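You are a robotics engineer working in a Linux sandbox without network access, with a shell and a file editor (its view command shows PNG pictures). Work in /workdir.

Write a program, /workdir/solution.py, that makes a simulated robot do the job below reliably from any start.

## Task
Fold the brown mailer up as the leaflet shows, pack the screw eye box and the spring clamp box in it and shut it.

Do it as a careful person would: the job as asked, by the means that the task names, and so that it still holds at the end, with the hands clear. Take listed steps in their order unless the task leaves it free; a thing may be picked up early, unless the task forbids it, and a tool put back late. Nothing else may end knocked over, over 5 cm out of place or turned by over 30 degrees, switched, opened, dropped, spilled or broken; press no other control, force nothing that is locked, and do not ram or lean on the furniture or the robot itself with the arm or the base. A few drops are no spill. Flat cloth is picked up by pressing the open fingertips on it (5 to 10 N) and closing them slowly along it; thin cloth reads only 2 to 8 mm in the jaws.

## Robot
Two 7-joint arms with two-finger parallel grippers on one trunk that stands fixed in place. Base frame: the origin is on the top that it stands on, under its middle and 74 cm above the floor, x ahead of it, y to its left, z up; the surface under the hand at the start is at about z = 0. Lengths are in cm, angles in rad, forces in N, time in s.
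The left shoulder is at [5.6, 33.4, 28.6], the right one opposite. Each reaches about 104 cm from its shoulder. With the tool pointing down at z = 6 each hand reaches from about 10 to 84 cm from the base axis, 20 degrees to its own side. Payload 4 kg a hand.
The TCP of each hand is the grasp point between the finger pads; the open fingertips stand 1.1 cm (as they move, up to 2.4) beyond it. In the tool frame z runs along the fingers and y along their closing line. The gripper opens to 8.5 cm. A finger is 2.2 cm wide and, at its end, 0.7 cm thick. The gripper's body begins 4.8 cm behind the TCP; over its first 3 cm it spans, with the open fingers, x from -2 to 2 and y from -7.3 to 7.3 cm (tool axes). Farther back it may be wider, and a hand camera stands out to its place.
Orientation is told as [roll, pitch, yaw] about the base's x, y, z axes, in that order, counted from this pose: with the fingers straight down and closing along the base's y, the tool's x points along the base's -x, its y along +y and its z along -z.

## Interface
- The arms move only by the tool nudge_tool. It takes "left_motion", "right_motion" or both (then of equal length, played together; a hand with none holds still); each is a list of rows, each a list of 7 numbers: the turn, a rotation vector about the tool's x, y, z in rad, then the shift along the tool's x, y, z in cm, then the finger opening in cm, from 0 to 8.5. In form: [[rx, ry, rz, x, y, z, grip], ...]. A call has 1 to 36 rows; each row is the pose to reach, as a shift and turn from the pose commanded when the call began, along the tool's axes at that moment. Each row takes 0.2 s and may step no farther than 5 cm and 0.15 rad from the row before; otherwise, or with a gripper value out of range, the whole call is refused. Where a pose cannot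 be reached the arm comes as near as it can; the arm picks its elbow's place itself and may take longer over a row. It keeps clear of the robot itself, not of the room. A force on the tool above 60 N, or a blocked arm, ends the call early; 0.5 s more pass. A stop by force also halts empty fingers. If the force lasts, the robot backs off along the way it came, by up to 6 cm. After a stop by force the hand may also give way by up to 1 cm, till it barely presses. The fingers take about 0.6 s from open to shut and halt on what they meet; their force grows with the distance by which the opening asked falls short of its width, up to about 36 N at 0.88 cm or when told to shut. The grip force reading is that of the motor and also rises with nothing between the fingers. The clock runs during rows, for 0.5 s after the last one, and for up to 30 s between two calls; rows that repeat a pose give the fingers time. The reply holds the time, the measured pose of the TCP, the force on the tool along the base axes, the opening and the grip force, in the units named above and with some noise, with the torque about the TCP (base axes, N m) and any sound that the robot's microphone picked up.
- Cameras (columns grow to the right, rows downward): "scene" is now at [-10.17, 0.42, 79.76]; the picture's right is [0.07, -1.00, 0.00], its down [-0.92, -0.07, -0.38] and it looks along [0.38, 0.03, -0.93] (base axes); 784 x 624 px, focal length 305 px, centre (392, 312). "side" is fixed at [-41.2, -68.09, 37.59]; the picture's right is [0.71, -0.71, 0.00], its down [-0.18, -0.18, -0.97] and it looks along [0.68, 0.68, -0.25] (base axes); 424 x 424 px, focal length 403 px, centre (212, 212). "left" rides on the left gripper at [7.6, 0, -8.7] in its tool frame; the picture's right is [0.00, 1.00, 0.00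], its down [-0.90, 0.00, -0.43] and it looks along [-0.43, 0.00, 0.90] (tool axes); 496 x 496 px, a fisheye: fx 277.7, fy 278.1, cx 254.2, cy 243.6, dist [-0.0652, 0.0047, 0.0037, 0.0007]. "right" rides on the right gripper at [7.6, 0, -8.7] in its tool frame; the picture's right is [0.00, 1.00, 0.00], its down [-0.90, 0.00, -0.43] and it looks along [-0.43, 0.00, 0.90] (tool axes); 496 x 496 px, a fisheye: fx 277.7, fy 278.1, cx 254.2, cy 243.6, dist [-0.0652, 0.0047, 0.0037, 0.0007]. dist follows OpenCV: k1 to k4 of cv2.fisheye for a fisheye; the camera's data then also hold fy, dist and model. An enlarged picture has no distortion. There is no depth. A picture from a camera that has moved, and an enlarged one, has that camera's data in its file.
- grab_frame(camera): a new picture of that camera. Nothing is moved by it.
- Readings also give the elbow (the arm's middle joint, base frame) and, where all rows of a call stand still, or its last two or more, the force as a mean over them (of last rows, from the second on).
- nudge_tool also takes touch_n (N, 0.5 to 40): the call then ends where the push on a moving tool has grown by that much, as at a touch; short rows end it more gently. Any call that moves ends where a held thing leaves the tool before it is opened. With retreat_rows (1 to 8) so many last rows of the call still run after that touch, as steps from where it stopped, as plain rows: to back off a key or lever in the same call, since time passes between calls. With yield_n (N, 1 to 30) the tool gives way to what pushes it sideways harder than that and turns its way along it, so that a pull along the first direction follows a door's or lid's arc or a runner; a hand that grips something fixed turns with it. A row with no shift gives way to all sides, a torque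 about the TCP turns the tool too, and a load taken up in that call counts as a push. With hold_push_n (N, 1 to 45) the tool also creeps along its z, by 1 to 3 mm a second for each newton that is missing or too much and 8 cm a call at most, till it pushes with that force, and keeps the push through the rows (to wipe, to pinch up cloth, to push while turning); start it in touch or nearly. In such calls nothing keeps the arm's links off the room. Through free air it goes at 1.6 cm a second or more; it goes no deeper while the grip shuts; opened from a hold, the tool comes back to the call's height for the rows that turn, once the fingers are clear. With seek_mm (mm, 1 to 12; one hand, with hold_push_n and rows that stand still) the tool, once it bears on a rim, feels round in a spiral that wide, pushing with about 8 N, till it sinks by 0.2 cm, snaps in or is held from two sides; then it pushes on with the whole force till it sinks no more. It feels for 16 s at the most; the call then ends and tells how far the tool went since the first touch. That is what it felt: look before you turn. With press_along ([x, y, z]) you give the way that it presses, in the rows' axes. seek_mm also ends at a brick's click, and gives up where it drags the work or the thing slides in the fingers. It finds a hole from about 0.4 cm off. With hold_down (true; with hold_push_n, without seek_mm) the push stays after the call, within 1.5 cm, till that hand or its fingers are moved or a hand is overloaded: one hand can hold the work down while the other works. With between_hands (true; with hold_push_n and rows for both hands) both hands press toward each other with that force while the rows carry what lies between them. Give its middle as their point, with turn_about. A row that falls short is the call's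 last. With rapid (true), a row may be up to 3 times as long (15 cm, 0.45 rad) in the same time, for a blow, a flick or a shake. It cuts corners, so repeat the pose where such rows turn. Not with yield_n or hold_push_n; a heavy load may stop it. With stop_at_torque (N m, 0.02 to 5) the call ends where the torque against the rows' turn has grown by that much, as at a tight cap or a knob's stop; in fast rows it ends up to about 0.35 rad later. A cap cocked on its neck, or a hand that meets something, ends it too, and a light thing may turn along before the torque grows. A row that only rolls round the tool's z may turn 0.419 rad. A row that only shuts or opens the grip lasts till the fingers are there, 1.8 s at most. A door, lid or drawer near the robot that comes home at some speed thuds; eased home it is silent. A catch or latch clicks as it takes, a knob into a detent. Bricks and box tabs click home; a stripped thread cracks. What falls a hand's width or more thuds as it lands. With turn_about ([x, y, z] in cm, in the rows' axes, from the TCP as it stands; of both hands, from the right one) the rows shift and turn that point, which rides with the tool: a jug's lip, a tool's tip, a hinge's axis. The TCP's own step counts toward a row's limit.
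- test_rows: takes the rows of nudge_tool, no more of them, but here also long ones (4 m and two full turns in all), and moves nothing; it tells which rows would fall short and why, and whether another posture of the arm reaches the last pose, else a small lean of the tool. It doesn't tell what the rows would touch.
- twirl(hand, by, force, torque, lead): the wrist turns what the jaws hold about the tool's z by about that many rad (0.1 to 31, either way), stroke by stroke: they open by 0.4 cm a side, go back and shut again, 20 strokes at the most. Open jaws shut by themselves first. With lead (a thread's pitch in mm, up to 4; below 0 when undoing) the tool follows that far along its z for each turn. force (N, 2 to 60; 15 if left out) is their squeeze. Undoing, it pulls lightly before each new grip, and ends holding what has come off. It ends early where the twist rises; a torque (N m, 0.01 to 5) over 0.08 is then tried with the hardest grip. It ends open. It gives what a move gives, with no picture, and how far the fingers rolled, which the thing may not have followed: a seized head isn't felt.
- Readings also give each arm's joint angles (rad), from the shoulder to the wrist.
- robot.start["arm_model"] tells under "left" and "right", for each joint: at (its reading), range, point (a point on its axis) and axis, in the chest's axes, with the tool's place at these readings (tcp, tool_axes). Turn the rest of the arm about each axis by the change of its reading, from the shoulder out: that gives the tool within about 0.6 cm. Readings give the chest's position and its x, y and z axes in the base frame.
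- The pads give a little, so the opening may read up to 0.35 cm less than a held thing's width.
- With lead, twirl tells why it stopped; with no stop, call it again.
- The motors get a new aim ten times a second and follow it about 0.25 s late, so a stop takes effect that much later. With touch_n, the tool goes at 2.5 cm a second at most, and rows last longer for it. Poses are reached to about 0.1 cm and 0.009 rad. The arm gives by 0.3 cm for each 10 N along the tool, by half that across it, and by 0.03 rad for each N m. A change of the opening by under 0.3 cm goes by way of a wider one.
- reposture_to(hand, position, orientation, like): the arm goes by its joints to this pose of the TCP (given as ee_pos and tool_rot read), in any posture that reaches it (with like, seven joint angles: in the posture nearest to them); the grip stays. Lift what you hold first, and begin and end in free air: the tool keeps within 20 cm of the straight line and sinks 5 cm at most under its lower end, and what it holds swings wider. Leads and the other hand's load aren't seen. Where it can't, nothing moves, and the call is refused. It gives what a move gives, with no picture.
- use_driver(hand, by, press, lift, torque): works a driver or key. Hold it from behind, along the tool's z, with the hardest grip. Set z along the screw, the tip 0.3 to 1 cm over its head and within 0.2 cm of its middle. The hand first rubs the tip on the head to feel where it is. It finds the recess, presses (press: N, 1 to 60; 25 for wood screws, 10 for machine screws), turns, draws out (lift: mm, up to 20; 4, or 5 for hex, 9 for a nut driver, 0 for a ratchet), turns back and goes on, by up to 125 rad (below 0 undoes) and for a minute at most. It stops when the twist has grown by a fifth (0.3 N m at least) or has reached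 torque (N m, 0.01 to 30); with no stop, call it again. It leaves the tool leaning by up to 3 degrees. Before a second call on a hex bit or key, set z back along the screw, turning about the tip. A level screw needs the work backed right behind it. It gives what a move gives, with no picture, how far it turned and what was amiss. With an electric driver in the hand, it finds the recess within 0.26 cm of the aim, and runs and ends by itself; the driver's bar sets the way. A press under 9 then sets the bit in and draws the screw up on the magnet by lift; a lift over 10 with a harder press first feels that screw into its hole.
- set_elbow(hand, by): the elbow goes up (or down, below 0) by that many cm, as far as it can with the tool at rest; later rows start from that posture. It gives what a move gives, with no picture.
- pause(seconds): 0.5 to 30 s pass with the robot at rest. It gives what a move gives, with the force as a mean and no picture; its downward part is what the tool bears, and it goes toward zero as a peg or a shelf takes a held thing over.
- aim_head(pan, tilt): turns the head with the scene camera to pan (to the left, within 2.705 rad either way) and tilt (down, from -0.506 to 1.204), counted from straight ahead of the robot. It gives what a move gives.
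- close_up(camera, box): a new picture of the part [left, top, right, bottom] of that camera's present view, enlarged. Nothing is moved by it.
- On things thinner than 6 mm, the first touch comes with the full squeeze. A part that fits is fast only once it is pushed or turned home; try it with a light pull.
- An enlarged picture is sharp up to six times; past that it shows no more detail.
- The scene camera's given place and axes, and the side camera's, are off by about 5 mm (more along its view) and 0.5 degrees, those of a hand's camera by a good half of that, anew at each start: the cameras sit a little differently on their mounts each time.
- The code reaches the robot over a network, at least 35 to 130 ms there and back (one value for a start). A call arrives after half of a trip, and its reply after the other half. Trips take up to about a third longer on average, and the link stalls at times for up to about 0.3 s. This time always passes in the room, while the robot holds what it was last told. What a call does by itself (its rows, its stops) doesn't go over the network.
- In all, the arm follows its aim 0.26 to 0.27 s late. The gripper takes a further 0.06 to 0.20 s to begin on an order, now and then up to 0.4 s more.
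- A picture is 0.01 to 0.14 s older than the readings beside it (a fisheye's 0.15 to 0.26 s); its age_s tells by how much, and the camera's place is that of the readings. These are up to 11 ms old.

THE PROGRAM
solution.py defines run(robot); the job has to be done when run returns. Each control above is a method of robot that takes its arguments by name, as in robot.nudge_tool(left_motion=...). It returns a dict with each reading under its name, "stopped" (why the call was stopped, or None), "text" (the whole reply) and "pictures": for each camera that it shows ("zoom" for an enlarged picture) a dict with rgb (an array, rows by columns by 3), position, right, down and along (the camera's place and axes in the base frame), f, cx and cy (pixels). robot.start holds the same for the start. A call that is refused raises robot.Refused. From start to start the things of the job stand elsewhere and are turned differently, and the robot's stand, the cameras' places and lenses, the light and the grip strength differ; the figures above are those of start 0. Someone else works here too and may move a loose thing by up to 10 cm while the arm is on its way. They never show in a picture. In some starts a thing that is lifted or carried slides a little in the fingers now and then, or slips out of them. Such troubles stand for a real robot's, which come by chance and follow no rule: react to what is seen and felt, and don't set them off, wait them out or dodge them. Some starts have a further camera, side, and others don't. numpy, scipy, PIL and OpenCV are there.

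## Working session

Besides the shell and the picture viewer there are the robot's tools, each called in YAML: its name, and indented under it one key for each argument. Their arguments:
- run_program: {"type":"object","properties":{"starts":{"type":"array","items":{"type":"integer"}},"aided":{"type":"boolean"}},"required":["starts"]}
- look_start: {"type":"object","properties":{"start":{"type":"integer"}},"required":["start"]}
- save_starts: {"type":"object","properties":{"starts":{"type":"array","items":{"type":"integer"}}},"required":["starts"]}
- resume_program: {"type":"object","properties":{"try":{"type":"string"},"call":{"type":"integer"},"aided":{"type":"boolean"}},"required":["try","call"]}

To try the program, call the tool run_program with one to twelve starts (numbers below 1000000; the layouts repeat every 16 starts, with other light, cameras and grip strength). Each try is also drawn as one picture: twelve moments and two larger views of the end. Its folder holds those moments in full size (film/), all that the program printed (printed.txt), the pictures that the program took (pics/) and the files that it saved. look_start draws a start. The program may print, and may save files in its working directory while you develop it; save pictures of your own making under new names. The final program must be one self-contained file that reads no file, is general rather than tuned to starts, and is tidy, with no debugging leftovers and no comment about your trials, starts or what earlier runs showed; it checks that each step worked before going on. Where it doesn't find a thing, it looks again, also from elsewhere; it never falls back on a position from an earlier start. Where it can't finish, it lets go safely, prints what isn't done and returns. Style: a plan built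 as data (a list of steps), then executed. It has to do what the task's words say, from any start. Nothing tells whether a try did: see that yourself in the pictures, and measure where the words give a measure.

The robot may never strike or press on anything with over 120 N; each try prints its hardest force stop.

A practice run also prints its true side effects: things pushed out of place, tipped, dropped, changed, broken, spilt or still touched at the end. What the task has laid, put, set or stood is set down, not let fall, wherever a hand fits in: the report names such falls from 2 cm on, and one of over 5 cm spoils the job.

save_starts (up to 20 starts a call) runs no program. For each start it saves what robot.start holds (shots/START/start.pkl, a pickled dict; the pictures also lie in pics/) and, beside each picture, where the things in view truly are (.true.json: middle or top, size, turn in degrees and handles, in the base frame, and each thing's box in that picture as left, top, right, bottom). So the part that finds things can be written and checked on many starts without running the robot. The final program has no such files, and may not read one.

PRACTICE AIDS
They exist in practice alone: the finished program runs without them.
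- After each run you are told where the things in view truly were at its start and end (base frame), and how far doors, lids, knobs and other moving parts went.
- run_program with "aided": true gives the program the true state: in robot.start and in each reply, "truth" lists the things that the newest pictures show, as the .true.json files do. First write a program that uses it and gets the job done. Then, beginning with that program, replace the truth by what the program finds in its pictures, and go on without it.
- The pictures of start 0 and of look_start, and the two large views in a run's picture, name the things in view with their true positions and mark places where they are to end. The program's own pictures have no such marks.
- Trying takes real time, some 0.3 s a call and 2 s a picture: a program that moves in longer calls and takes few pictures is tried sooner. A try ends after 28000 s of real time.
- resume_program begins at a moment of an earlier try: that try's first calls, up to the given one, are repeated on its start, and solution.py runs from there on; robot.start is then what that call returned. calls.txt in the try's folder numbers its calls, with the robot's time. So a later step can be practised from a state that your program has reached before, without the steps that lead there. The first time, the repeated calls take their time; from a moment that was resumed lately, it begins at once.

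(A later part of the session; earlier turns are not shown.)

run_program:
  starts: [32,34,35,36,37,38,39,40,43,47]
  aided: true

```text
start 32: the program did not end by itself; ended at 259 s after 159 calls; force stops 0; side effects: none; picture: runs/066_start32/film.png
truly, at the start (base frame, cm): brown mailer middle [13.2, 4.9, 0.2], turned -89.0 degrees; screw eye box middle [29.3, 31.7, 1.0], turned 101.0 degrees; brown mailer inside top [13.6, 4.9, 0.3], turned -89.0 degrees; spring clamp box middle [29.6, -36.1, 0.9], turned -131.0 degrees; leaflet middle [51.7, 7.4, 13.3], turned -88.0 degrees; brown mailer right lid wing middle [29.6, -5.1, 0.2], turned to 0.0 degrees (shut 90.0, open 0.0); brown mailer tuck flap middle [36.9, 5.2, 0.2], turned to -0.0 degrees (shut 90.0, open 0.0); brown mailer right back ear middle [21.4, -6.3, 0.2], turned to 0.0 degrees (shut 90.0, open 0.0); brown mailer left lid wing middle [29.3, 15.3, 0.2], turned to 0.0 degrees (shut 90.0, open 0.0); brown mailer lid middle [29.3, 5.1, 0.2], turned to -0.0 degrees (shut 90.0, open 0.0); brown mailer right inner wall middle [13.5, -13.3, 0.2], turned to 0.0 degrees (shut 90.0, open 0.0); brown mailer right wall top middle [13.4, -10.3, 0.2], turned to 0.0 degrees (shut 90.0, open 0.0); brown mailer right outer wall middle [13.4, -7.2, 0.2], turned to -0.0 degrees (shut 90.0, open 0.0); brown mailer back wall middle [21.3, 5.0, 0.2], turned to -0.0 degrees (shut 90.0, open 0.0); brown mailer left back ear middle [21.0, 16.4, 0.2], turned to 0.0 degrees (shut 90.0, open 0.0)
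truly, at the end (base frame, cm): brown mailer middle [15.3, 4.8, 0.2], turned 139.0 degrees; screw eye box middle [29.3, 31.7, 1.0], turned 101.0 degrees; brown mailer inside top [15.0, 4.5, 0.3], turned 139.0 degrees; spring clamp box middle [51.3, -29.3, 0.9], turned -40.0 degrees; brown mailer left outer wall middle [24.5, -3.0, 0.2], turned to 0.0 degrees (shut 90.0, open 0.0); brown mailer left wall top middle [26.8, -5.0, 0.2], turned to 0.0 degrees (shut 90.0, open 0.0); brown mailer left front ear middle [29.1, 3.6, 0.2], turned to 0.5 degrees (shut 90.0, open 0.0); brown mailer left inner wall middle [29.1, -7.0, 0.2], turned to -0.0 degrees (shut 90.0, open 0.0); brown mailer right wall top middle [3.7, 14.7, 0.2], turned to 0.0 degrees (shut 90.0, open 0.0); brown mailer right outer wall middle [6.1, 12.7, 0.2], turned to 0.0 degrees (shut 90.0, open 0.0); brown mailer right inner wall middle [1.4, 16.7, 0.2], turned to 0.0 degrees (shut 90.0, open 0.0); brown mailer right back ear middle [1.4, 6.1, 0.2], turned to 0.5 degrees (shut 90.0, open 0.0); brown mailer left back ear middle [18.7, -8.6, 0.2], turned to 0.4 degrees (shut 90.0, open 0.0); brown mailer front wall middle [20.5, 11.0, 0.2], turned to 0.0 degrees (shut 90.0, open 0.0); brown mailer right front ear middle [11.8, 18.3, 0.2], turned to 0.0 degrees (shut 90.0, open 0.0); brown mailer back wall middle [10.0, -1.4, 0.2], turned to -0.0 degrees (shut 90.0, open 0.0)
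truly, parts that move: brown mailer right lid wing turns from 90 (shut) to 0 (open) degrees: 0 at the start, 0 to 0.4 on the way, 0.4 at the end; brown mailer tuck flap turns from 90 (shut) to 0 (open) degrees: -0 at the start, -0 to 0.3 on the way, 0.3 at the end; brown mailer right back ear turns from 90 (shut) to 0 (open) degrees: 0 at the start, 0 to 0.5 on the way, 0.5 at the end; brown mailer left lid wing turns from 90 (shut) to 0 (open) degrees: 0 at the start, 0 to 0.3 on the way, 0.3 at the end; brown mailer lid turns from 90 (shut) to 0 (open) degrees: -0 at the start, -0 to -0 on the way, 0 at the end; brown mailer right inner wall turns from 90 (shut) to 0 (open) degrees: 0 at the start, 0 to 0 on the way, 0 at the end; brown mailer right wall top turns from 90 (shut) to 0 (open) degrees: 0 at the start, 0 to 0 on the way, 0 at the end; brown mailer right outer wall turns from 90 (shut) to 0 (open) degrees: -0 at the start, -0 to 0.1 on the way, 0 at the end
A setback: an arm stopped short (out of reach).

start 34: the program ran to its end; ended at 736 s after 489 calls; force stops 0; side effects: parcel front is still touched; picture: runs/066_start34/film.png
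truly, at the start (base frame, cm): brown mailer middle [24.8, -12.2, 0.2], turned 114.0 degrees; screw eye box middle [19.1, -37.0, 1.0], turned 74.0 degrees; brown mailer inside top [24.4, -12.4, 0.3], turned 114.0 degrees; spring clamp box middle [21.8, 23.3, 0.9], turned 58.0 degrees; brown mailer front wall middle [32.2, -8.9, 0.2], turned to 0.0 degrees (shut 90.0, open 0.0); brown mailer left front ear middle [36.7, -19.3, 0.2], turned to -0.0 degrees (shut 90.0, open 0.0); brown mailer right front ear middle [27.4, 1.4, 0.2], turned to -0.0 degrees (shut 90.0, open 0.0); brown mailer left inner wall middle [32.2, -28.8, 0.2], turned to 0.0 degrees (shut 90.0, open 0.0); brown mailer left outer wall middle [29.7, -23.2, 0.2], turned to -0.0 degrees (shut 90.0, open 0.0); brown mailer left wall top middle [31.0, -26.1, 0.2], turned to 0.0 degrees (shut 90.0, open 0.0)
truly, at the end (base frame, cm): brown mailer middle [29.5, -8.7, 0.2], turned 75.0 degrees; screw eye box middle [28.7, -11.6, 1.3], turned -15.0 degrees; brown mailer inside top [29.1, -8.6, 0.3], turned 75.0 degrees; spring clamp box middle [30.4, -5.6, 1.2], turned -14.0 degrees; brown mailer left front ear middle [30.2, -18.2, 2.8], turned to 89.5 degrees (shut 90.0, open 0.0); brown mailer front wall middle [34.8, -10.1, 2.9], turned to 89.8 degrees (shut 90.0, open 0.0); brown mailer left wall top middle [27.3, -17.5, 5.7], turned to 83.3 degrees (shut 90.0, open 0.0); brown mailer left inner wall middle [27.4, -17.1, 3.0], turned to 95.9 degrees (shut 90.0, open 0.0); brown mailer left outer wall middle [27.2, -17.8, 2.9], turned to 89.5 degrees (shut 90.0, open 0.0); brown mailer left back ear middle [24.3, -16.7, 2.8], turned to 89.5 degrees (shut 90.0, open 0.0); brown mailer back wall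 middle [24.3, -7.4, 2.9], turned to 90.1 degrees (shut 90.0, open 0.0); brown mailer tuck flap middle [24.6, -7.5, 18.4], turned to 15.3 degrees (shut 90.0, open 0.0); brown mailer right lid wing middle [26.8, 2.5, 11.0], turned to 1.1 degrees (shut 90.0, open 0.0); brown mailer left lid wing middle [21.7, -17.2, 11.0], turned to 1.1 degrees (shut 90.0, open 0.0); brown mailer lid middle [24.2, -7.3, 10.9], turned to -1.4 degrees (shut 90.0, open 0.0); brown mailer right front ear middle [34.7, -0.8, 2.8], turned to 89.5 degrees (shut 90.0, open 0.0)
truly, parts that move: brown mailer front wall turns from 90 (shut) to 0 (open) degrees: 0 at the start, 0 to 149.5 on the way, 89.8 at the end; brown mailer left front ear turns from 90 (shut) to 0 (open) degrees: -0 at the start, -29.5 to 162.3 on the way, 89.5 at the end; brown mailer right front ear turns from 90 (shut) to 0 (open) degrees: -0 at the start, -29.5 to 159.6 on the way, 89.5 at the end; brown mailer left inner wall turns from 90 (shut) to 0 (open) degrees: 0 at the start, 0 to 109.9 on the way, 95.9 at the end; brown mailer left outer wall turns from 90 (shut) to 0 (open) degrees: -0 at the start, -0 to 90.5 on the way, 89.5 at the end; brown mailer left wall top turns from 90 (shut) to 0 (open) degrees: 0 at the start, -0.1 to 83.4 on the way, 83.3 at the end; brown mailer right outer wall turns from 90 (shut) to 0 (open) degrees: -0 at the start, -0 to 90.5 on the way, 89.6 at the end; brown mailer back wall turns from 90 (shut) to 0 (open) degrees: -0 at the start, -0 to 159.7 on the way, 90.1 at the end
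A setback: "fold the flap" did not take.
A setback: "fold the flap" did not take.
A setback: "fold the flap" did not take.
A setback: "fold the flap" did not take.

start 35: the program ran to its end; ended at 748 s after 465 calls; force stops 1, the hardest at 64 N; side effects: none; picture: runs/066_start35/film.png
truly, at the start (base frame, cm): brown mailer middle [27.8, 42.7, 0.2], turned -123.0 degrees; screw eye box middle [60.3, 56.1, 1.0], turned 28.0 degrees; brown mailer inside top [28.2, 42.5, 0.3], turned -123.0 degrees; spring clamp box middle [12.6, 10.2, 0.9], turned 116.0 degrees; brown mailer left inner wall middle [37.9, 57.9, 0.2], turned to 0.0 degrees (shut 90.0, open 0.0); brown mailer left wall top middle [36.2, 55.4, 0.2], turned to 0.0 degrees (shut 90.0, open 0.0); brown mailer left outer wall middle [34.5, 52.8, 0.2], turned to -0.0 degrees (shut 90.0, open 0.0); brown mailer left back ear middle [40.8, 47.8, 0.2], turned to 0.0 degrees (shut 90.0, open 0.0); brown mailer left front ear middle [27.4, 56.6, 0.2], turned to -0.0 degrees (shut 90.0, open 0.0); brown mailer left lid wing middle [47.0, 42.3, 0.2], turned to 0.0 degrees (shut 90.0, open 0.0); brown mailer right lid wing middle [35.7, 25.3, 0.2], turned to 0.0 degrees (shut 90.0, open 0.0); brown mailer back wall middle [34.6, 38.2, 0.2], turned to -0.0 degrees (shut 90.0, open 0.0); leaflet middle [63.2, 21.3, 13.3], turned -126.0 degrees; brown mailer lid middle [41.3, 33.8, 0.2], turned to -0.0 degrees (shut 90.0, open 0.0); brown mailer front wall middle [21.0, 47.2, 0.2], turned to 0.0 degrees (shut 90.0, open 0.0); brown mailer right back ear middle [28.2, 28.8, 0.2], turned to 0.0 degrees (shut 90.0, open 0.0)
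truly, at the end (base frame, cm): brown mailer middle [28.9, 28.9, 0.2], turned 88.0 degrees; screw eye box middle [28.6, 24.9, 1.3], turned -4.0 degrees; brown mailer inside top [28.5, 28.9, 0.3], turned 88.0 degrees; spring clamp box middle [28.8, 31.8, 1.2], turned -4.0 degrees; brown mailer left wall top middle [28.5, 19.9, 5.7], turned to 81.8 degrees (shut 90.0, open 0.0); brown mailer left lid wing middle [28.5, 20.6, 3.4], turned to 88.8 degrees (shut 90.0, open 0.0); brown mailer left inner wall middle [28.5, 20.2, 3.1], turned to 97.4 degrees (shut 90.0, open 0.0); brown mailer left outer wall middle [28.5, 19.5, 2.9], turned to 89.5 degrees (shut 90.0, open 0.0); brown mailer right wall top middle [29.3, 37.9, 5.7], turned to 82.9 degrees (shut 90.0, open 0.0); brown mailer left front ear middle [31.6, 19.7, 2.8], turned to 89.5 degrees (shut 90.0, open 0.0); brown mailer left back ear middle [25.5, 20.0, 2.7], turned to 89.5 degrees (shut 90.0, open 0.0); brown mailer lid middle [28.8, 28.9, 5.4], turned to 91.1 degrees (shut 90.0, open 0.0); brown mailer right front ear middle [32.3, 37.7, 2.8], turned to 89.5 degrees (shut 90.0, open 0.0); brown mailer right lid wing middle [29.2, 37.1, 3.4], turned to 88.8 degrees (shut 90.0, open 0.0); brown mailer right outer wall middle [29.3, 38.2, 2.9], turned to 89.5 degrees (shut 90.0, open 0.0); brown mailer right inner wall middle [29.2, 37.5, 3.0], turned to 96.3 degrees (shut 90.0, open 0.0)
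truly, parts that move: brown mailer left inner wall turns from 90 (shut) to 0 (open) degrees: 0 at the start, 0 to 102.8 on the way, 97.4 at the end; brown mailer left wall top turns from 90 (shut) to 0 (open) degrees: 0 at the start, -0.2 to 81.8 on the way, 81.8 at the end; brown mailer left outer wall turns from 90 (shut) to 0 (open) degrees: -0 at the start, -0.2 to 90 on the way, 89.5 at the end; brown mailer left back ear turns from 90 (shut) to 0 (open) degrees: 0 at the start, -71 to 155.5 on the way, 89.5 at the end; brown mailer left front ear turns from 90 (shut) to 0 (open) degrees: -0 at the start, -33.8 to 162.5 on the way, 89.5 at the end; brown mailer left lid wing turns from 90 (shut) to 0 (open) degrees: 0 at the start, 0 to 90.7 on the way, 88.8 at the end; brown mailer right lid wing turns from 90 (shut) to 0 (open) degrees: 0 at the start, 0 to 89.5 on the way, 88.8 at the end; brown mailer back wall turns from 90 (shut) to 0 (open) degrees: -0 at the start, -0 to 160.3 on the way, 91.4 at the end
A setback: an arm stopped short (stopped in row 14 (left hand): the force on the tool passed its limit at 64 N (the readings are from after the stop); the commanded pose is now the measured one).
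The mailer is packed and shut.

start 36: the program ran to its end; ended at 857 s after 543 calls; force stops 0; side effects: none; picture: runs/066_start36/film.png
truly, at the start (base frame, cm): brown mailer middle [10.4, 14.2, 0.2], turned -93.0 degrees; screw eye box middle [21.9, 37.4, 1.0], turned -122.0 degrees; brown mailer inside top [10.8, 14.2, 0.3], turned -93.0 degrees; spring clamp box middle [24.9, -23.0, 0.9], turned -160.0 degrees; leaflet middle [45.1, -1.4, 13.3], turned -100.0 degrees; brown mailer tuck flap middle [34.1, 12.9, 0.2], turned to -0.0 degrees (shut 90.0, open 0.0); brown mailer right lid wing middle [26.0, 3.1, 0.2], turned to 0.0 degrees (shut 90.0, open 0.0); brown mailer lid middle [26.5, 13.3, 0.2], turned to -0.0 degrees (shut 90.0, open 0.0); brown mailer right back ear middle [17.8, 2.4, 0.2], turned to 0.0 degrees (shut 90.0, open 0.0); brown mailer back wall middle [18.5, 13.7, 0.2], turned to -0.0 degrees (shut 90.0, open 0.0); brown mailer left lid wing middle [27.2, 23.5, 0.2], turned to 0.0 degrees (shut 90.0, open 0.0); brown mailer left back ear middle [19.0, 25.1, 0.2], turned to 0.0 degrees (shut 90.0, open 0.0); brown mailer right outer wall middle [9.7, 2.1, 0.2], turned to -0.0 degrees (shut 90.0, open 0.0); brown mailer right wall top middle [9.5, -1.0, 0.2], turned to 0.0 degrees (shut 90.0, open 0.0); brown mailer right inner wall middle [9.4, -4.0, 0.2], turned to 0.0 degrees (shut 90.0, open 0.0); brown mailer left outer wall middle [11.1, 26.3, 0.2], turned to -0.0 degrees (shut 90.0, open 0.0)
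truly, at the end (base frame, cm): brown mailer middle [19.4, -1.3, 0.2], turned 84.0 degrees; screw eye box middle [18.9, -5.1, 1.3], turned 170.0 degrees; brown mailer inside top [19.0, -1.3, 0.3], turned 84.0 degrees; spring clamp box middle [19.7, 1.5, 1.2], turned -6.0 degrees; brown mailer right wall top middle [20.3, 7.6, 5.7], turned to 83.4 degrees (shut 90.0, open 0.0); brown mailer right lid wing middle [20.2, 6.9, 3.4], turned to 88.8 degrees (shut 90.0, open 0.0); brown mailer right inner wall middle [20.3, 7.3, 3.0], turned to 95.8 degrees (shut 90.0, open 0.0); brown mailer right outer wall middle [20.3, 8.0, 2.9], turned to 89.5 degrees (shut 90.0, open 0.0); brown mailer left wall top middle [18.5, -10.3, 5.7], turned to 81.3 degrees (shut 90.0, open 0.0); brown mailer right back ear middle [17.3, 7.9, 2.7], turned to 89.5 degrees (shut 90.0, open 0.0); brown mailer lid middle [19.4, -1.3, 5.4], turned to 91.1 degrees (shut 90.0, open 0.0); brown mailer left front ear middle [21.6, -10.6, 2.8], turned to 89.5 degrees (shut 90.0, open 0.0); leaflet middle [45.1, -1.4, 13.3], turned -100.0 degrees; brown mailer left lid wing middle [18.6, -9.5, 3.4], turned to 88.8 degrees (shut 90.0, open 0.0); brown mailer left inner wall middle [18.6, -9.9, 3.1], turned to 97.9 degrees (shut 90.0, open 0.0); brown mailer left outer wall middle [18.5, -10.6, 2.9], turned to 89.6 degrees (shut 90.0, open 0.0)
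truly, parts that move: brown mailer tuck flap turns from 90 (shut) to 0 (open) degrees: -0 at the start, -0.7 to 109.7 on the way, 88.4 at the end; brown mailer right lid wing turns from 90 (shut) to 0 (open) degrees: 0 at the start, 0 to 90.9 on the way, 88.8 at the end; brown mailer lid turns from 90 (shut) to 0 (open) degrees: -0 at the start, -2.1 to 91.2 on the way, 91.1 at the end; brown mailer right back ear turns from 90 (shut) to 0 (open) degrees: 0 at the start, -64.5 to 157.1 on the way, 89.5 at the end; brown mailer back wall turns from 90 (shut) to 0 (open) degrees: -0 at the start, -0 to 158.3 on the way, 91.4 at the end; brown mailer left lid wing turns from 90 (shut) to 0 (open) degrees: 0 at the start, -0.7 to 88.8 on the way, 88.8 at the end; brown mailer left back ear turns from 90 (shut) to 0 (open) degrees: 0 at the start, -64.5 to 157.4 on the way, 89.5 at the end; brown mailer right outer wall turns from 90 (shut) to 0 (open) degrees: -0 at the start, -0.1 to 89.8 on the way, 89.5 at the end
The mailer is packed and shut.

start 37: the program ran to its end; ended at 664 s after 402 calls; force stops 0; side effects: none; picture: runs/066_start37/film.png
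truly, at the start (base frame, cm): brown mailer middle [29.5, 42.6, 0.2], turned 101.0 degrees; screw eye box middle [56.9, 56.9, 1.0], turned 150.0 degrees; brown mailer inside top [29.1, 42.6, 0.3], turned 101.0 degrees; spring clamp box middle [20.2, 17.1, 0.9], turned 122.0 degrees; brown mailer right front ear middle [35.1, 55.3, 0.2], turned to -0.0 degrees (shut 90.0, open 0.0); brown mailer right inner wall middle [25.9, 60.5, 0.2], turned to 0.0 degrees (shut 90.0, open 0.0); brown mailer right wall top middle [26.5, 57.5, 0.2], turned to 0.0 degrees (shut 90.0, open 0.0); brown mailer right outer wall middle [27.1, 54.5, 0.2], turned to -0.0 degrees (shut 90.0, open 0.0); brown mailer front wall middle [37.5, 44.2, 0.2], turned to 0.0 degrees (shut 90.0, open 0.0); leaflet middle [58.9, 12.9, 13.3], turned -136.0 degrees; brown mailer right back ear middle [19.4, 52.2, 0.2], turned to 0.0 degrees (shut 90.0, open 0.0); brown mailer left inner wall middle [33.0, 24.8, 0.2], turned to 0.0 degrees (shut 90.0, open 0.0); brown mailer left wall top middle [32.4, 27.7, 0.2], turned to 0.0 degrees (shut 90.0, open 0.0); brown mailer back wall middle [21.5, 41.0, 0.2], turned to -0.0 degrees (shut 90.0, open 0.0); brown mailer left front ear middle [39.6, 33.1, 0.2], turned to -0.0 degrees (shut 90.0, open 0.0); brown mailer left outer wall middle [31.8, 30.8, 0.2], turned to -0.0 degrees (shut 90.0, open 0.0)
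truly, at the end (base frame, cm): brown mailer middle [31.8, 27.3, 0.2], turned 54.0 degrees; screw eye box middle [30.0, 24.7, 1.3], turned 144.0 degrees; brown mailer inside top [31.5, 27.5, 0.3], turned 54.0 degrees; spring clamp box middle [33.5, 30.0, 1.2], turned -36.0 degrees; brown mailer tuck flap middle [27.8, 30.2, 18.4], turned to 15.1 degrees (shut 90.0, open 0.0); brown mailer left lid wing middle [22.4, 21.9, 11.0], turned to 32.0 degrees (shut 90.0, open 0.0); brown mailer lid middle [27.3, 30.5, 10.9], turned to 1.3 degrees (shut 90.0, open 0.0); brown mailer right lid wing middle [34.0, 37.8, 11.0], turned to 35.4 degrees (shut 90.0, open 0.0); brown mailer left wall top middle [26.6, 20.0, 5.7], turned to 83.2 degrees (shut 90.0, open 0.0); brown mailer left back ear middle [24.1, 21.8, 2.8], turned to 89.5 degrees (shut 90.0, open 0.0); brown mailer left inner wall middle [26.8, 20.3, 3.0], turned to 96.0 degrees (shut 90.0, open 0.0); brown mailer left outer wall middle [26.4, 19.7, 2.9], turned to 89.5 degrees (shut 90.0, open 0.0); brown mailer left front ear middle [29.1, 18.2, 2.8], turned to 89.5 degrees (shut 90.0, open 0.0); brown mailer back wall middle [27.4, 30.5, 2.9], turned to 88.6 degrees (shut 90.0, open 0.0); brown mailer right wall top middle [37.1, 34.6, 5.7], turned to 81.8 degrees (shut 90.0, open 0.0); brown mailer right back ear middle [34.6, 36.4, 2.8], turned to 89.5 degrees (shut 90.0, open 0.0)
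truly, parts that move: brown mailer right front ear turns from 90 (shut) to 0 (open) degrees: -0 at the start, -28.8 to 160.6 on the way, 89.5 at the end; brown mailer right inner wall turns from 90 (shut) to 0 (open) degrees: 0 at the start, 0 to 102.2 on the way, 97.4 at the end; brown mailer right wall top turns from 90 (shut) to 0 (open) degrees: 0 at the start, 0 to 88.3 on the way, 81.8 at the end; brown mailer right outer wall turns from 90 (shut) to 0 (open) degrees: -0 at the start, -0 to 89.7 on the way, 89.5 at the end; brown mailer front wall turns from 90 (shut) to 0 (open) degrees: 0 at the start, 0 to 149.3 on the way, 89.8 at the end; brown mailer right back ear turns from 90 (shut) to 0 (open) degrees: 0 at the start, -64.1 to 157.6 on the way, 89.5 at the end; brown mailer left inner wall turns from 90 (shut) to 0 (open) degrees: 0 at the start, -0.2 to 110.1 on the way, 96 at the end; brown mailer left wall top turns from 90 (shut) to 0 (open) degrees: 0 at the start, -0.2 to 83.3 on the way, 83.2 at the end
A setback: "raise the back wall" did not take.
A setback: the spring clamp box is not between the fingers.
A setback: row 1 steps farther than a row can; nothing moved.
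A setback: an arm stopped short (out of reach).
A setback: an arm stopped short (out of reach).
A setback: an arm stopped short (out of reach).
A setback: an arm stopped short (out of reach).
A setback: an arm's way is blocked.
A setback: an arm's way is blocked.

start 38: the program ran to its end; ended at 699 s after 429 calls; force stops 0; side effects: none; picture: runs/066_start38/film.png
truly, at the start (base frame, cm): brown mailer middle [18.6, -8.3, 0.2], turned 125.0 degrees; screw eye box middle [22.0, -36.3, 1.0], turned 154.0 degrees; brown mailer inside top [18.3, -8.5, 0.3], turned 125.0 degrees; spring clamp box middle [15.4, 28.3, 0.9], turned -100.0 degrees; brown mailer left front ear middle [31.7, -12.9, 0.2], turned to -0.0 degrees (shut 90.0, open 0.0); brown mailer front wall middle [25.3, -3.6, 0.2], turned to 0.0 degrees (shut 90.0, open 0.0)
truly, at the end (base frame, cm): brown mailer middle [26.5, 5.0, 0.2], turned 99.0 degrees; screw eye box middle [27.0, 1.3, 1.3], turned -177.0 degrees; brown mailer inside top [26.1, 5.0, 0.3], turned 99.0 degrees; spring clamp box middle [26.1, 8.0, 1.2], turned 8.0 degrees; brown mailer left wall top middle [28.0, -3.9, 5.7], turned to 82.2 degrees (shut 90.0, open 0.0); brown mailer right wall top middle [25.0, 13.9, 5.7], turned to 81.8 degrees (shut 90.0, open 0.0); brown mailer left lid wing middle [27.8, -3.1, 3.4], turned to 88.8 degrees (shut 90.0, open 0.0); brown mailer left back ear middle [25.0, -4.3, 2.7], turned to 89.5 degrees (shut 90.0, open 0.0); brown mailer left outer wall middle [28.0, -4.2, 2.9], turned to 89.5 degrees (shut 90.0, open 0.0); brown mailer left inner wall middle [27.9, -3.5, 3.0], turned to 97.0 degrees (shut 90.0, open 0.0); brown mailer right front ear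 middle [28.1, 14.4, 2.8], turned to 89.5 degrees (shut 90.0, open 0.0); brown mailer right lid wing middle [25.1, 13.2, 3.4], turned to 88.8 degrees (shut 90.0, open 0.0); brown mailer left front ear middle [31.0, -3.3, 2.8], turned to 89.5 degrees (shut 90.0, open 0.0); brown mailer right outer wall middle [25.0, 14.3, 2.9], turned to 89.5 degrees (shut 90.0, open 0.0); brown mailer right inner wall middle [25.1, 13.6, 3.1], turned to 97.4 degrees (shut 90.0, open 0.0); brown mailer lid middle [26.5, 5.0, 5.4], turned to 91.1 degrees (shut 90.0, open 0.0)
truly, parts that move: brown mailer left front ear turns from 90 (shut) to 0 (open) degrees: -0 at the start, -31.3 to 161.5 on the way, 89.5 at the end; brown mailer front wall turns from 90 (shut) to 0 (open) degrees: 0 at the start, 0 to 150 on the way, 89 at the end; brown mailer left inner wall turns from 90 (shut) to 0 (open) degrees: 0 at the start, 0 to 108.4 on the way, 97 at the end; brown mailer left wall top turns from 90 (shut) to 0 (open) degrees: 0 at the start, 0 to 82.2 on the way, 82.2 at the end; brown mailer left back ear turns from 90 (shut) to 0 (open) degrees: 0 at the start, -68.7 to 154 on the way, 89.5 at the end; brown mailer left outer wall turns from 90 (shut) to 0 (open) degrees: -0 at the start, -0 to 90.4 on the way, 89.5 at the end; brown mailer left lid wing turns from 90 (shut) to 0 (open) degrees: 0 at the start, -0.1 to 90.8 on the way, 88.8 at the end; brown mailer back wall turns from 90 (shut) to 0 (open) degrees: -0 at the start, -0 to 159.5 on the way, 91.4 at the end
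The mailer is packed and shut.

start 39: the program ran to its end; ended at 635 s after 376 calls; force stops 0; side effects: none; picture: runs/066_start39/film.png
truly, at the start (base frame, cm): brown mailer middle [26.3, -26.3, 0.2], turned 122.0 degrees; screw eye box middle [22.0, -56.4, 1.0], turned -105.0 degrees; brown mailer inside top [25.9, -26.5, 0.3], turned 122.0 degrees; spring clamp box middle [8.3, 10.7, 0.9], turned -157.0 degrees; brown mailer left inner wall middle [35.9, -41.8, 0.2], turned to 0.0 degrees (shut 90.0, open 0.0); brown mailer front wall middle [33.2, -22.0, 0.2], turned to 0.0 degrees (shut 90.0, open 0.0); brown mailer left wall top middle [34.3, -39.2, 0.2], turned to 0.0 degrees (shut 90.0, open 0.0); brown mailer right front ear middle [27.1, -12.4, 0.2], turned to -0.0 degrees (shut 90.0, open 0.0); brown mailer left front ear middle [39.1, -31.7, 0.2], turned to -0.0 degrees (shut 90.0, open 0.0); brown mailer left outer wall middle [32.6, -36.6, 0.2], turned to -0.0 degrees (shut 90.0, open 0.0); brown mailer left back ear middle [25.4, -40.2, 0.2], turned to 0.0 degrees (shut 90.0, open 0.0); brown mailer left lid wing middle [17.8, -43.5, 0.2], turned to 0.0 degrees (shut 90.0, open 0.0)
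truly, at the end (base frame, cm): brown mailer middle [29.2, 6.6, 0.2], turned 94.0 degrees; screw eye box middle [29.4, 3.3, 1.3], turned 4.0 degrees; brown mailer inside top [28.8, 6.6, 0.3], turned 94.0 degrees; spring clamp box middle [28.8, 9.6, 1.2], turned -176.0 degrees; brown mailer left wall top middle [29.9, -2.4, 5.7], turned to 80.7 degrees (shut 90.0, open 0.0); brown mailer left lid wing middle [29.8, -1.6, 3.4], turned to 88.8 degrees (shut 90.0, open 0.0); brown mailer left inner wall middle [29.9, -2.0, 3.1], turned to 98.5 degrees (shut 90.0, open 0.0); brown mailer left outer wall middle [29.9, -2.7, 2.9], turned to 89.6 degrees (shut 90.0, open 0.0); brown mailer left front ear middle [33.0, -2.1, 2.8], turned to 89.5 degrees (shut 90.0, open 0.0); brown mailer left back ear middle [26.9, -2.6, 2.7], turned to 89.5 degrees (shut 90.0, open 0.0); brown mailer lid middle [29.2, 6.6, 5.4], turned to 91.1 degrees (shut 90.0, open 0.0); brown mailer right wall top middle [28.6, 15.6, 5.7], turned to 81.7 degrees (shut 90.0, open 0.0); brown mailer back wall middle [23.9, 6.3, 2.9], turned to 91.4 degrees (shut 90.0, open 0.0); brown mailer front wall middle [34.7, 7.0, 2.9], turned to 89.0 degrees (shut 90.0, open 0.0); brown mailer tuck flap middle [34.4, 7.0, 2.8], turned to 88.4 degrees (shut 90.0, open 0.0); brown mailer right front ear middle [31.7, 15.9, 2.8], turned to 89.5 degrees (shut 90.0, open 0.0)
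truly, parts that move: brown mailer left inner wall turns from 90 (shut) to 0 (open) degrees: 0 at the start, 0 to 108.2 on the way, 98.5 at the end; brown mailer front wall turns from 90 (shut) to 0 (open) degrees: 0 at the start, 0 to 150.9 on the way, 89 at the end; brown mailer left wall top turns from 90 (shut) to 0 (open) degrees: 0 at the start, -0.2 to 80.7 on the way, 80.7 at the end; brown mailer right front ear turns from 90 (shut) to 0 (open) degrees: -0 at the start, -34.4 to 162.1 on the way, 89.5 at the end; brown mailer left front ear turns from 90 (shut) to 0 (open) degrees: -0 at the start, -34.4 to 157.9 on the way, 89.5 at the end; brown mailer left outer wall turns from 90 (shut) to 0 (open) degrees: -0 at the start, -0 to 90.4 on the way, 89.6 at the end; brown mailer left back ear turns from 90 (shut) to 0 (open) degrees: 0 at the start, -64.7 to 157.2 on the way, 89.5 at the end; brown mailer left lid wing turns from 90 (shut) to 0 (open) degrees: 0 at the start, 0 to 91 on the way, 88.8 at the end
A setback: a hand found nothing to press on.
The mailer is packed and shut.

start 40: the program ran to its end; ended at 677 s after 406 calls; force stops 0; side effects: none; picture: runs/066_start40/film.png
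truly, at the start (base frame, cm): brown mailer middle [16.8, -8.2, 0.2], turned -142.0 degrees; screw eye box middle [19.5, -45.4, 1.0], turned 116.0 degrees; brown mailer inside top [17.1, -8.5, 0.3], turned -142.0 degrees; spring clamp box middle [14.5, 21.2, 0.9], turned 42.0 degrees; brown mailer left lid wing middle [34.9, -14.7, 0.2], turned to 0.0 degrees (shut 90.0, open 0.0); brown mailer left back ear middle [30.7, -7.5, 0.2], turned to 0.0 degrees (shut 90.0, open 0.0); brown mailer left inner wall middle [31.2, 3.0, 0.2], turned to 0.0 degrees (shut 90.0, open 0.0); brown mailer left wall top middle [28.8, 1.2, 0.2], turned to 0.0 degrees (shut 90.0, open 0.0); brown mailer left outer wall middle [26.4, -0.7, 0.2], turned to -0.0 degrees (shut 90.0, open 0.0); brown mailer lid middle [26.8, -20.9, 0.2], turned to -0.0 degrees (shut 90.0, open 0.0); brown mailer tuck flap middle [31.5, -26.9, 0.2], turned to -0.0 degrees (shut 90.0, open 0.0); brown mailer back wall middle [21.9, -14.6, 0.2], turned to -0.0 degrees (shut 90.0, open 0.0); brown mailer left front ear middle [20.9, 5.1, 0.2], turned to -0.0 degrees (shut 90.0, open 0.0)
truly, at the end (base frame, cm): brown mailer middle [25.3, -2.2, 0.2], turned 75.0 degrees; screw eye box middle [24.5, -5.9, 1.3], turned 163.0 degrees; brown mailer inside top [24.9, -2.1, 0.3], turned 75.0 degrees; spring clamp box middle [26.5, 0.5, 1.2], turned 164.0 degrees; brown mailer right wall top middle [27.5, 6.6, 5.7], turned to 83.9 degrees (shut 90.0, open 0.0); brown mailer left wall top middle [23.0, -10.9, 5.7], turned to 82.2 degrees (shut 90.0, open 0.0); brown mailer right lid wing middle [27.3, 5.8, 3.4], turned to 88.8 degrees (shut 90.0, open 0.0); brown mailer right back ear middle [24.6, 7.3, 2.7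], turned to 89.5 degrees (shut 90.0, open 0.0); brown mailer right outer wall middle [27.6, 6.9, 2.9], turned to 89.5 degrees (shut 90.0, open 0.0); brown mailer right inner wall middle [27.4, 6.2, 3.0], turned to 95.3 degrees (shut 90.0, open 0.0); brown mailer right front ear middle [30.5, 5.8, 2.8], turned to 89.5 degrees (shut 90.0, open 0.0); brown mailer left front ear middle [26.0, -11.7, 2.8], turned to 89.5 degrees (shut 90.0, open 0.0); brown mailer lid middle [25.2, -2.2, 5.4], turned to 91.1 degrees (shut 90.0, open 0.0); brown mailer left lid wing middle [23.1, -10.1, 3.4], turned to 88.8 degrees (shut 90.0, open 0.0); brown mailer left inner wall middle [23.1, -10.5, 3.0], turned to 97.0 degrees (shut 90.0, open 0.0); brown mailer left outer wall middle [22.9, -11.2, 2.9], turned to 89.5 degrees (shut 90.0, open 0.0)
truly, parts that move: brown mailer left lid wing turns from 90 (shut) to 0 (open) degrees: 0 at the start, 0 to 90.3 on the way, 88.8 at the end; brown mailer left back ear turns from 90 (shut) to 0 (open) degrees: 0 at the start, -67 to 156.6 on the way, 89.5 at the end; brown mailer left inner wall turns from 90 (shut) to 0 (open) degrees: 0 at the start, -4.1 to 109.8 on the way, 97 at the end; brown mailer left wall top turns from 90 (shut) to 0 (open) degrees: 0 at the start, -7.5 to 82.2 on the way, 82.2 at the end; brown mailer left outer wall turns from 90 (shut) to 0 (open) degrees: -0 at the start, -12.4 to 90.4 on the way, 89.5 at the end; brown mailer lid turns from 90 (shut) to 0 (open) degrees: -0 at the start, -2.7 to 91.1 on the way, 91.1 at the end; brown mailer tuck flap turns from 90 (shut) to 0 (open) degrees: -0 at the start, -0.9 to 112.5 on the way, 88.4 at the end; brown mailer back wall turns from 90 (shut) to 0 (open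) degrees: -0 at the start, -0.5 to 159.1 on the way, 91.4 at the end
A setback: a hand found nothing to press on.
The mailer is packed and shut.

start 43: the program ran to its end; ended at 711 s after 427 calls; force stops 0; side effects: none; picture: runs/066_start43/film.png
truly, at the start (base frame, cm): brown mailer middle [20.4, 2.3, 0.2], turned 159.0 degrees; screw eye box middle [22.1, -36.5, 1.0], turned 140.0 degrees; brown mailer inside top [20.3, 2.0, 0.3], turned 159.0 degrees; spring clamp box middle [16.8, 24.1, 0.9], turned 125.0 degrees; brown mailer left front ear middle [33.9, 5.8, 0.2], turned to -0.0 degrees (shut 90.0, open 0.0); brown mailer left inner wall middle [37.5, -4.1, 0.2], turned to -0.0 degrees (shut 90.0, open 0.0); brown mailer left wall top middle [34.6, -3.0, 0.2], turned to -0.0 degrees (shut 90.0, open 0.0); brown mailer left back ear middle [28.2, -9.2, 0.2], turned to 0.0 degrees (shut 90.0, open 0.0); brown mailer left lid wing middle [24.2, -16.4, 0.2], turned to 0.0 degrees (shut 90.0, open 0.0); brown mailer left outer wall middle [31.7, -1.9, 0.2], turned to -0.0 degrees (shut 90.0, open 0.0); brown mailer front wall middle [23.3, 9.9, 0.2], turned to 0.0 degrees (shut 90.0, open 0.0); brown mailer back wall middle [17.5, -5.3, 0.2], turned to -0.0 degrees (shut 90.0, open 0.0); brown mailer lid middle [14.7, -12.8, 0.2], turned to -0.0 degrees (shut 90.0, open 0.0); brown mailer right front ear middle [12.6, 13.9, 0.2], turned to -0.0 degrees (shut 90.0, open 0.0); brown mailer tuck flap middle [12.0, -19.9, 0.2], turned to -0.0 degrees (shut 90.0, open 0.0); brown mailer right outer wall middle [9.1, 6.6, 0.2], turned to -0.0 degrees (shut 90.0, open 0.0)
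truly, at the end (base frame, cm): brown mailer middle [27.0, -4.3, 0.2], turned 83.0 degrees; screw eye box middle [26.4, -8.1, 1.3], turned 167.0 degrees; brown mailer inside top [26.6, -4.3, 0.3], turned 83.0 degrees; spring clamp box middle [27.3, -1.5, 1.2], turned 171.0 degrees; brown mailer right wall top middle [28.2, 4.6, 5.7], turned to 81.3 degrees (shut 90.0, open 0.0); brown mailer left wall top middle [25.9, -13.3, 5.7], turned to 82.9 degrees (shut 90.0, open 0.0); brown mailer right lid wing middle [28.0, 3.9, 3.4], turned to 88.8 degrees (shut 90.0, open 0.0); brown mailer right back ear middle [25.2, 5.0, 2.7], turned to 89.5 degrees (shut 90.0, open 0.0); brown mailer right outer wall middle [28.2, 5.0, 2.9], turned to 89.6 degrees (shut 90.0, open 0.0); brown mailer right inner wall middle [28.1, 4.2, 3.1], turned to 97.9 degrees (shut 90.0, open 0.0); brown mailer left front ear middle [29.0, -13.7, 2.8], turned to 89.5 degrees (shut 90.0, open 0.0); brown mailer right front ear middle [31.2, 4.2, 2.8], turned to 89.5 degrees (shut 90.0, open 0.0); brown mailer left lid wing middle [26.0, -12.5, 3.4], turned to 88.8 degrees (shut 90.0, open 0.0); brown mailer lid middle [27.0, -4.3, 5.4], turned to 91.1 degrees (shut 90.0, open 0.0); brown mailer left inner wall middle [26.0, -12.9, 3.0], turned to 96.3 degrees (shut 90.0, open 0.0); brown mailer left outer wall middle [25.9, -13.6, 2.9], turned to 89.5 degrees (shut 90.0, open 0.0)
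truly, parts that move: brown mailer left front ear turns from 90 (shut) to 0 (open) degrees: -0 at the start, -30.8 to 164.6 on the way, 89.5 at the end; brown mailer left inner wall turns from 90 (shut) to 0 (open) degrees: -0 at the start, -0 to 104 on the way, 96.3 at the end; brown mailer left wall top turns from 90 (shut) to 0 (open) degrees: -0 at the start, -0 to 82.9 on the way, 82.9 at the end; brown mailer left back ear turns from 90 (shut) to 0 (open) degrees: 0 at the start, -68.9 to 152.5 on the way, 89.5 at the end; brown mailer left lid wing turns from 90 (shut) to 0 (open) degrees: 0 at the start, -0.7 to 90.1 on the way, 88.8 at the end; brown mailer left outer wall turns from 90 (shut) to 0 (open) degrees: -0 at the start, -0 to 89.8 on the way, 89.5 at the end; brown mailer front wall turns from 90 (shut) to 0 (open) degrees: 0 at the start, 0 to 149.8 on the way, 89 at the end; brown mailer back wall turns from 90 (shut) to 0 (open) degrees: -0 at the start, -0 to 159.6 on the way, 91.4 at the end
A setback: "raise the back wall" did not take.
The mailer is packed and shut.

start 47: the program ran to its end; ended at 746 s after 454 calls; force stops 0; side effects: none; picture: runs/066_start47/film.png
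truly, at the start (base frame, cm): brown mailer middle [19.5, 4.0, 0.2], turned 46.0 degrees; screw eye box middle [19.4, 37.4, 1.0], turned 152.0 degrees; brown mailer inside top [19.2, 4.3, 0.3], turned 46.0 degrees; spring clamp box middle [18.6, -34.1, 0.9], turned 35.0 degrees; leaflet middle [45.3, -4.7, 13.3], turned -95.0 degrees; brown mailer right inner wall middle [32.3, 17.0, 0.2], turned to 0.0 degrees (shut 90.0, open 0.0); brown mailer right wall top middle [30.2, 14.9, 0.2], turned to 0.0 degrees (shut 90.0, open 0.0); brown mailer right outer wall middle [28.0, 12.7, 0.2], turned to -0.0 degrees (shut 90.0, open 0.0); brown mailer right front ear middle [33.2, 6.5, 0.2], turned to -0.0 degrees (shut 90.0, open 0.0); brown mailer right back ear middle [21.7, 17.7, 0.2], turned to 0.0 degrees (shut 90.0, open 0.0); brown mailer front wall middle [25.3, -1.7, 0.2], turned to 0.0 degrees (shut 90.0, open 0.0); brown mailer right lid wing middle [15.1, 22.7, 0.2], turned to 0.0 degrees (shut 90.0, open 0.0); brown mailer back wall middle [13.7, 9.7, 0.2], turned to -0.0 degrees (shut 90.0, open 0.0); brown mailer left front ear middle [17.3, -9.7, 0.2], turned to -0.0 degrees (shut 90.0, open 0.0)
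truly, at the end (base frame, cm): brown mailer middle [21.1, -1.8, 0.2], turned 77.0 degrees; screw eye box middle [20.2, -5.5, 1.3], turned 163.0 degrees; brown mailer inside top [20.7, -1.7, 0.3], turned 77.0 degrees; spring clamp box middle [21.7, 1.0, 1.2], turned -15.0 degrees; brown mailer right wall top middle [23.2, 7.0, 5.7], turned to 82.2 degrees (shut 90.0, open 0.0); brown mailer right lid wing middle [22.9, 6.2, 3.4], turned to 88.8 degrees (shut 90.0, open 0.0); brown mailer right inner wall middle [23.1, 6.6, 3.0], turned to 97.0 degrees (shut 90.0, open 0.0); brown mailer right outer wall middle [23.2, 7.3, 2.9], turned to 89.5 degrees (shut 90.0, open 0.0); leaflet middle [45.1, -5.6, 13.3], turned -94.0 degrees; brown mailer right back ear middle [20.3, 7.6, 2.7], turned to 89.5 degrees (shut 90.0, open 0.0); brown mailer left wall top middle [19.0, -10.6, 5.7], turned to 81.9 degrees (shut 90.0, open 0.0); brown mailer right front ear middle [26.2, 6.2, 2.9], turned to 89.5 degrees (shut 90.0, open 0.0); brown mailer lid middle [21.0, -1.8, 5.4], turned to 91.3 degrees (shut 90.0, open 0.0); brown mailer left front ear middle [22.0, -11.3, 2.9], turned to 89.5 degrees (shut 90.0, open 0.0); brown mailer left lid wing middle [19.1, -9.8, 3.4], turned to 88.8 degrees (shut 90.0, open 0.0); brown mailer front wall middle [26.4, -3.1, 2.9], turned to 87.6 degrees (shut 90.0, open 0.0)
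truly, parts that move: brown mailer right inner wall turns from 90 (shut) to 0 (open) degrees: 0 at the start, 0 to 109.7 on the way, 97 at the end; brown mailer right wall top turns from 90 (shut) to 0 (open) degrees: 0 at the start, 0 to 90 on the way, 82.2 at the end; brown mailer right outer wall turns from 90 (shut) to 0 (open) degrees: -0 at the start, -0 to 90.4 on the way, 89.5 at the end; brown mailer right front ear turns from 90 (shut) to 0 (open) degrees: -0 at the start, -32.4 to 161.3 on the way, 89.5 at the end; brown mailer right back ear turns from 90 (shut) to 0 (open) degrees: 0 at the start, -70.2 to 155.5 on the way, 89.5 at the end; brown mailer front wall turns from 90 (shut) to 0 (open) degrees: 0 at the start, 0 to 150.4 on the way, 87.6 at the end; brown mailer right lid wing turns from 90 (shut) to 0 (open) degrees: 0 at the start, -0.7 to 89.3 on the way, 88.8 at the end; brown mailer back wall turns from 90 (shut) to 0 (open) degrees: -0 at the start, -0.1 to 160 on the way, 91.2 at the end
The mailer is packed and shut.
```

```bash
cd /workdir; ./sm 066 200; tail -5 runs/066_start32/log.txt | cut -c1-200; tail -3 runs/066_start32/calls.txt; cat runs/066_start32/printed.txt | tail
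```

```text
== runs/066_start32
TROUBLE 152 raise the front wall reach an arm stopped short (out of reach)
== runs/066_start34
   ! 27 stopped in row 13 (left hand): the force on the tool changed by as much as was asked; the commanded pose now lies on the row's line, as far along as the tool got
   ! 307 stopped in row 13 (left hand): the force on the tool changed by as much as was asked; the commanded pose now lies on the row's line, as far along as the tool got
   ! 339 stopped in row 13 (right hand): the force on the tool changed by as much as was asked; the commanded pose now lies on the row's line, as far along as the tool got
TROUBLE 371 fold the flap finish "fold the flap" did not take
TROUBLE 400 fold the flap finish "fold the flap" did not take
TROUBLE 430 fold the flap finish "fold the flap" did not take
TROUBLE 460 fold the flap finish "fold the flap" did not take
TROUBLE 489 fold the flap finish "fold the flap" did not take
END 489 736.3 67 BW=90 FW=90 LBE=90 LFE=90 LIW=96 LOW=90 LWT=83 RBE=90 RFE=90 RIW=98 ROW=90 RWT=81 TF=15
== runs/066_start35
   ! 242 stopped in row 14 (left hand): the force on the tool passed its limit at 64 N (the readings are from after the stop); the commanded pose is now the measured one
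TROUBLE 242 roll in the right wall move an arm stopped short (stopped in row 14 (left hand): the force on the tool passed its limit at 64 N (the readings are from after the stop); the commanded pose i
END 465 748.1 61 BW=91 FW=89 LBE=90 LFE=90 LIW=97 LLW=89 LOW=90 LWT=82 L=91 RBE=90 RFE=90 RIW=96 RLW=89 ROW=90 RWT=83 TF=88
== runs/066_start36
END 543 857.4 53 BW=91 FW=89 LBE=90 LFE=90 LIW=98 LLW=89 LOW=90 LWT=81 L=91 RBE=90 RFE=90 RIW=96 RLW=89 ROW=90 RWT=83 TF=88
== runs/066_start37
TROUBLE 67 raise the back wall finish "raise the back wall" did not take
TROUBLE 308 pack the spring clamp box feel the spring clamp box is not between the fingers
   REFUSED 393 nudge_tool row 1 steps farther than a row can; nothing moved
TROUBLE 400 tuck in the wings park an arm's way is blocked
TROUBLE 401 tuck in the wings park an arm's way is blocked
TROUBLE 402 tuck in the wings park an arm's way is blocked
END 402 664.0 63 BW=89 FW=90 LBE=90 LFE=90 LIW=96 LLW=32 LOW=90 LWT=83 RBE=90 RFE=90 RIW=97 RLW=35 ROW=90 RWT=82 TF=15
== runs/066_start38
END 429 698.6 36 BW=91 FW=89 LBE=90 LFE=90 LIW=97 LLW=89 LOW=90 LWT=82 L=91 RBE=90 RFE=90 RIW=97 RLW=89 ROW=90 RWT=82 TF=88
== runs/066_start39
   unseen 0 spring clamp box (np.int64(27), 63, 0)
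TROUBLE 44 raise the front wall press a hand found nothing to press on
END 376 635.4 66 BW=91 FW=89 LBE=90 LFE=90 LIW=98 LLW=89 LOW=90 LWT=81 L=91 RBE=90 RFE=90 RIW=98 RLW=89 ROW=90 RWT=82 TF=88
== runs/066_start40
TROUBLE 39 raise the front wall press a hand found nothing to press on
END 406 676.7 58 BW=91 FW=89 LBE=90 LFE=90 LIW=97 LLW=89 LOW=90 LWT=82 L=91 RBE=90 RFE=90 RIW=95 RLW=89 ROW=90 RWT=84 TF=88
== runs/066_start43
TROUBLE 88 raise the back wall finish "raise the back wall" did not take
END 427 710.6 50 BW=91 FW=89 LBE=90 LFE=90 LIW=96 LLW=89 LOW=90 LWT=83 L=91 RBE=90 RFE=90 RIW=98 RLW=89 ROW=90 RWT=81 TF=88
== runs/066_start47
END 454 745.6 41 BW=91 FW=88 LBE=90 LFE=90 LIW=97 LLW=89 LOW=90 LWT=82 L=91 RBE=90 RFE=90 RIW=97 RLW=89 ROW=90 RWT=82 TF=88
#148 t244 drag  err[-0.1 -0.   0.5]  
   ! 152 left hand out of reach, approached as far as the arm can: row 4 (row 4: the arm would meet the other arm; short by 2.6 cm and 0.052 rad)
TROUBLE 152 raise the front wall reach an arm stopped short (out of reach)
#152 t252 reach  L[ 2.3  0.8 15.8] F[-1 -1  1] g4.1 R[ 0.1 -1.9  3.9] F[0 0 1] g4.0   
#152 t252 drag  err[-0.1 -0.   0.5]  
157 259.2 s grab_frame
158 259.3 s grab_frame
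159 259.4 s grab_frame
A setback: an arm stopped short (out of reach).
```

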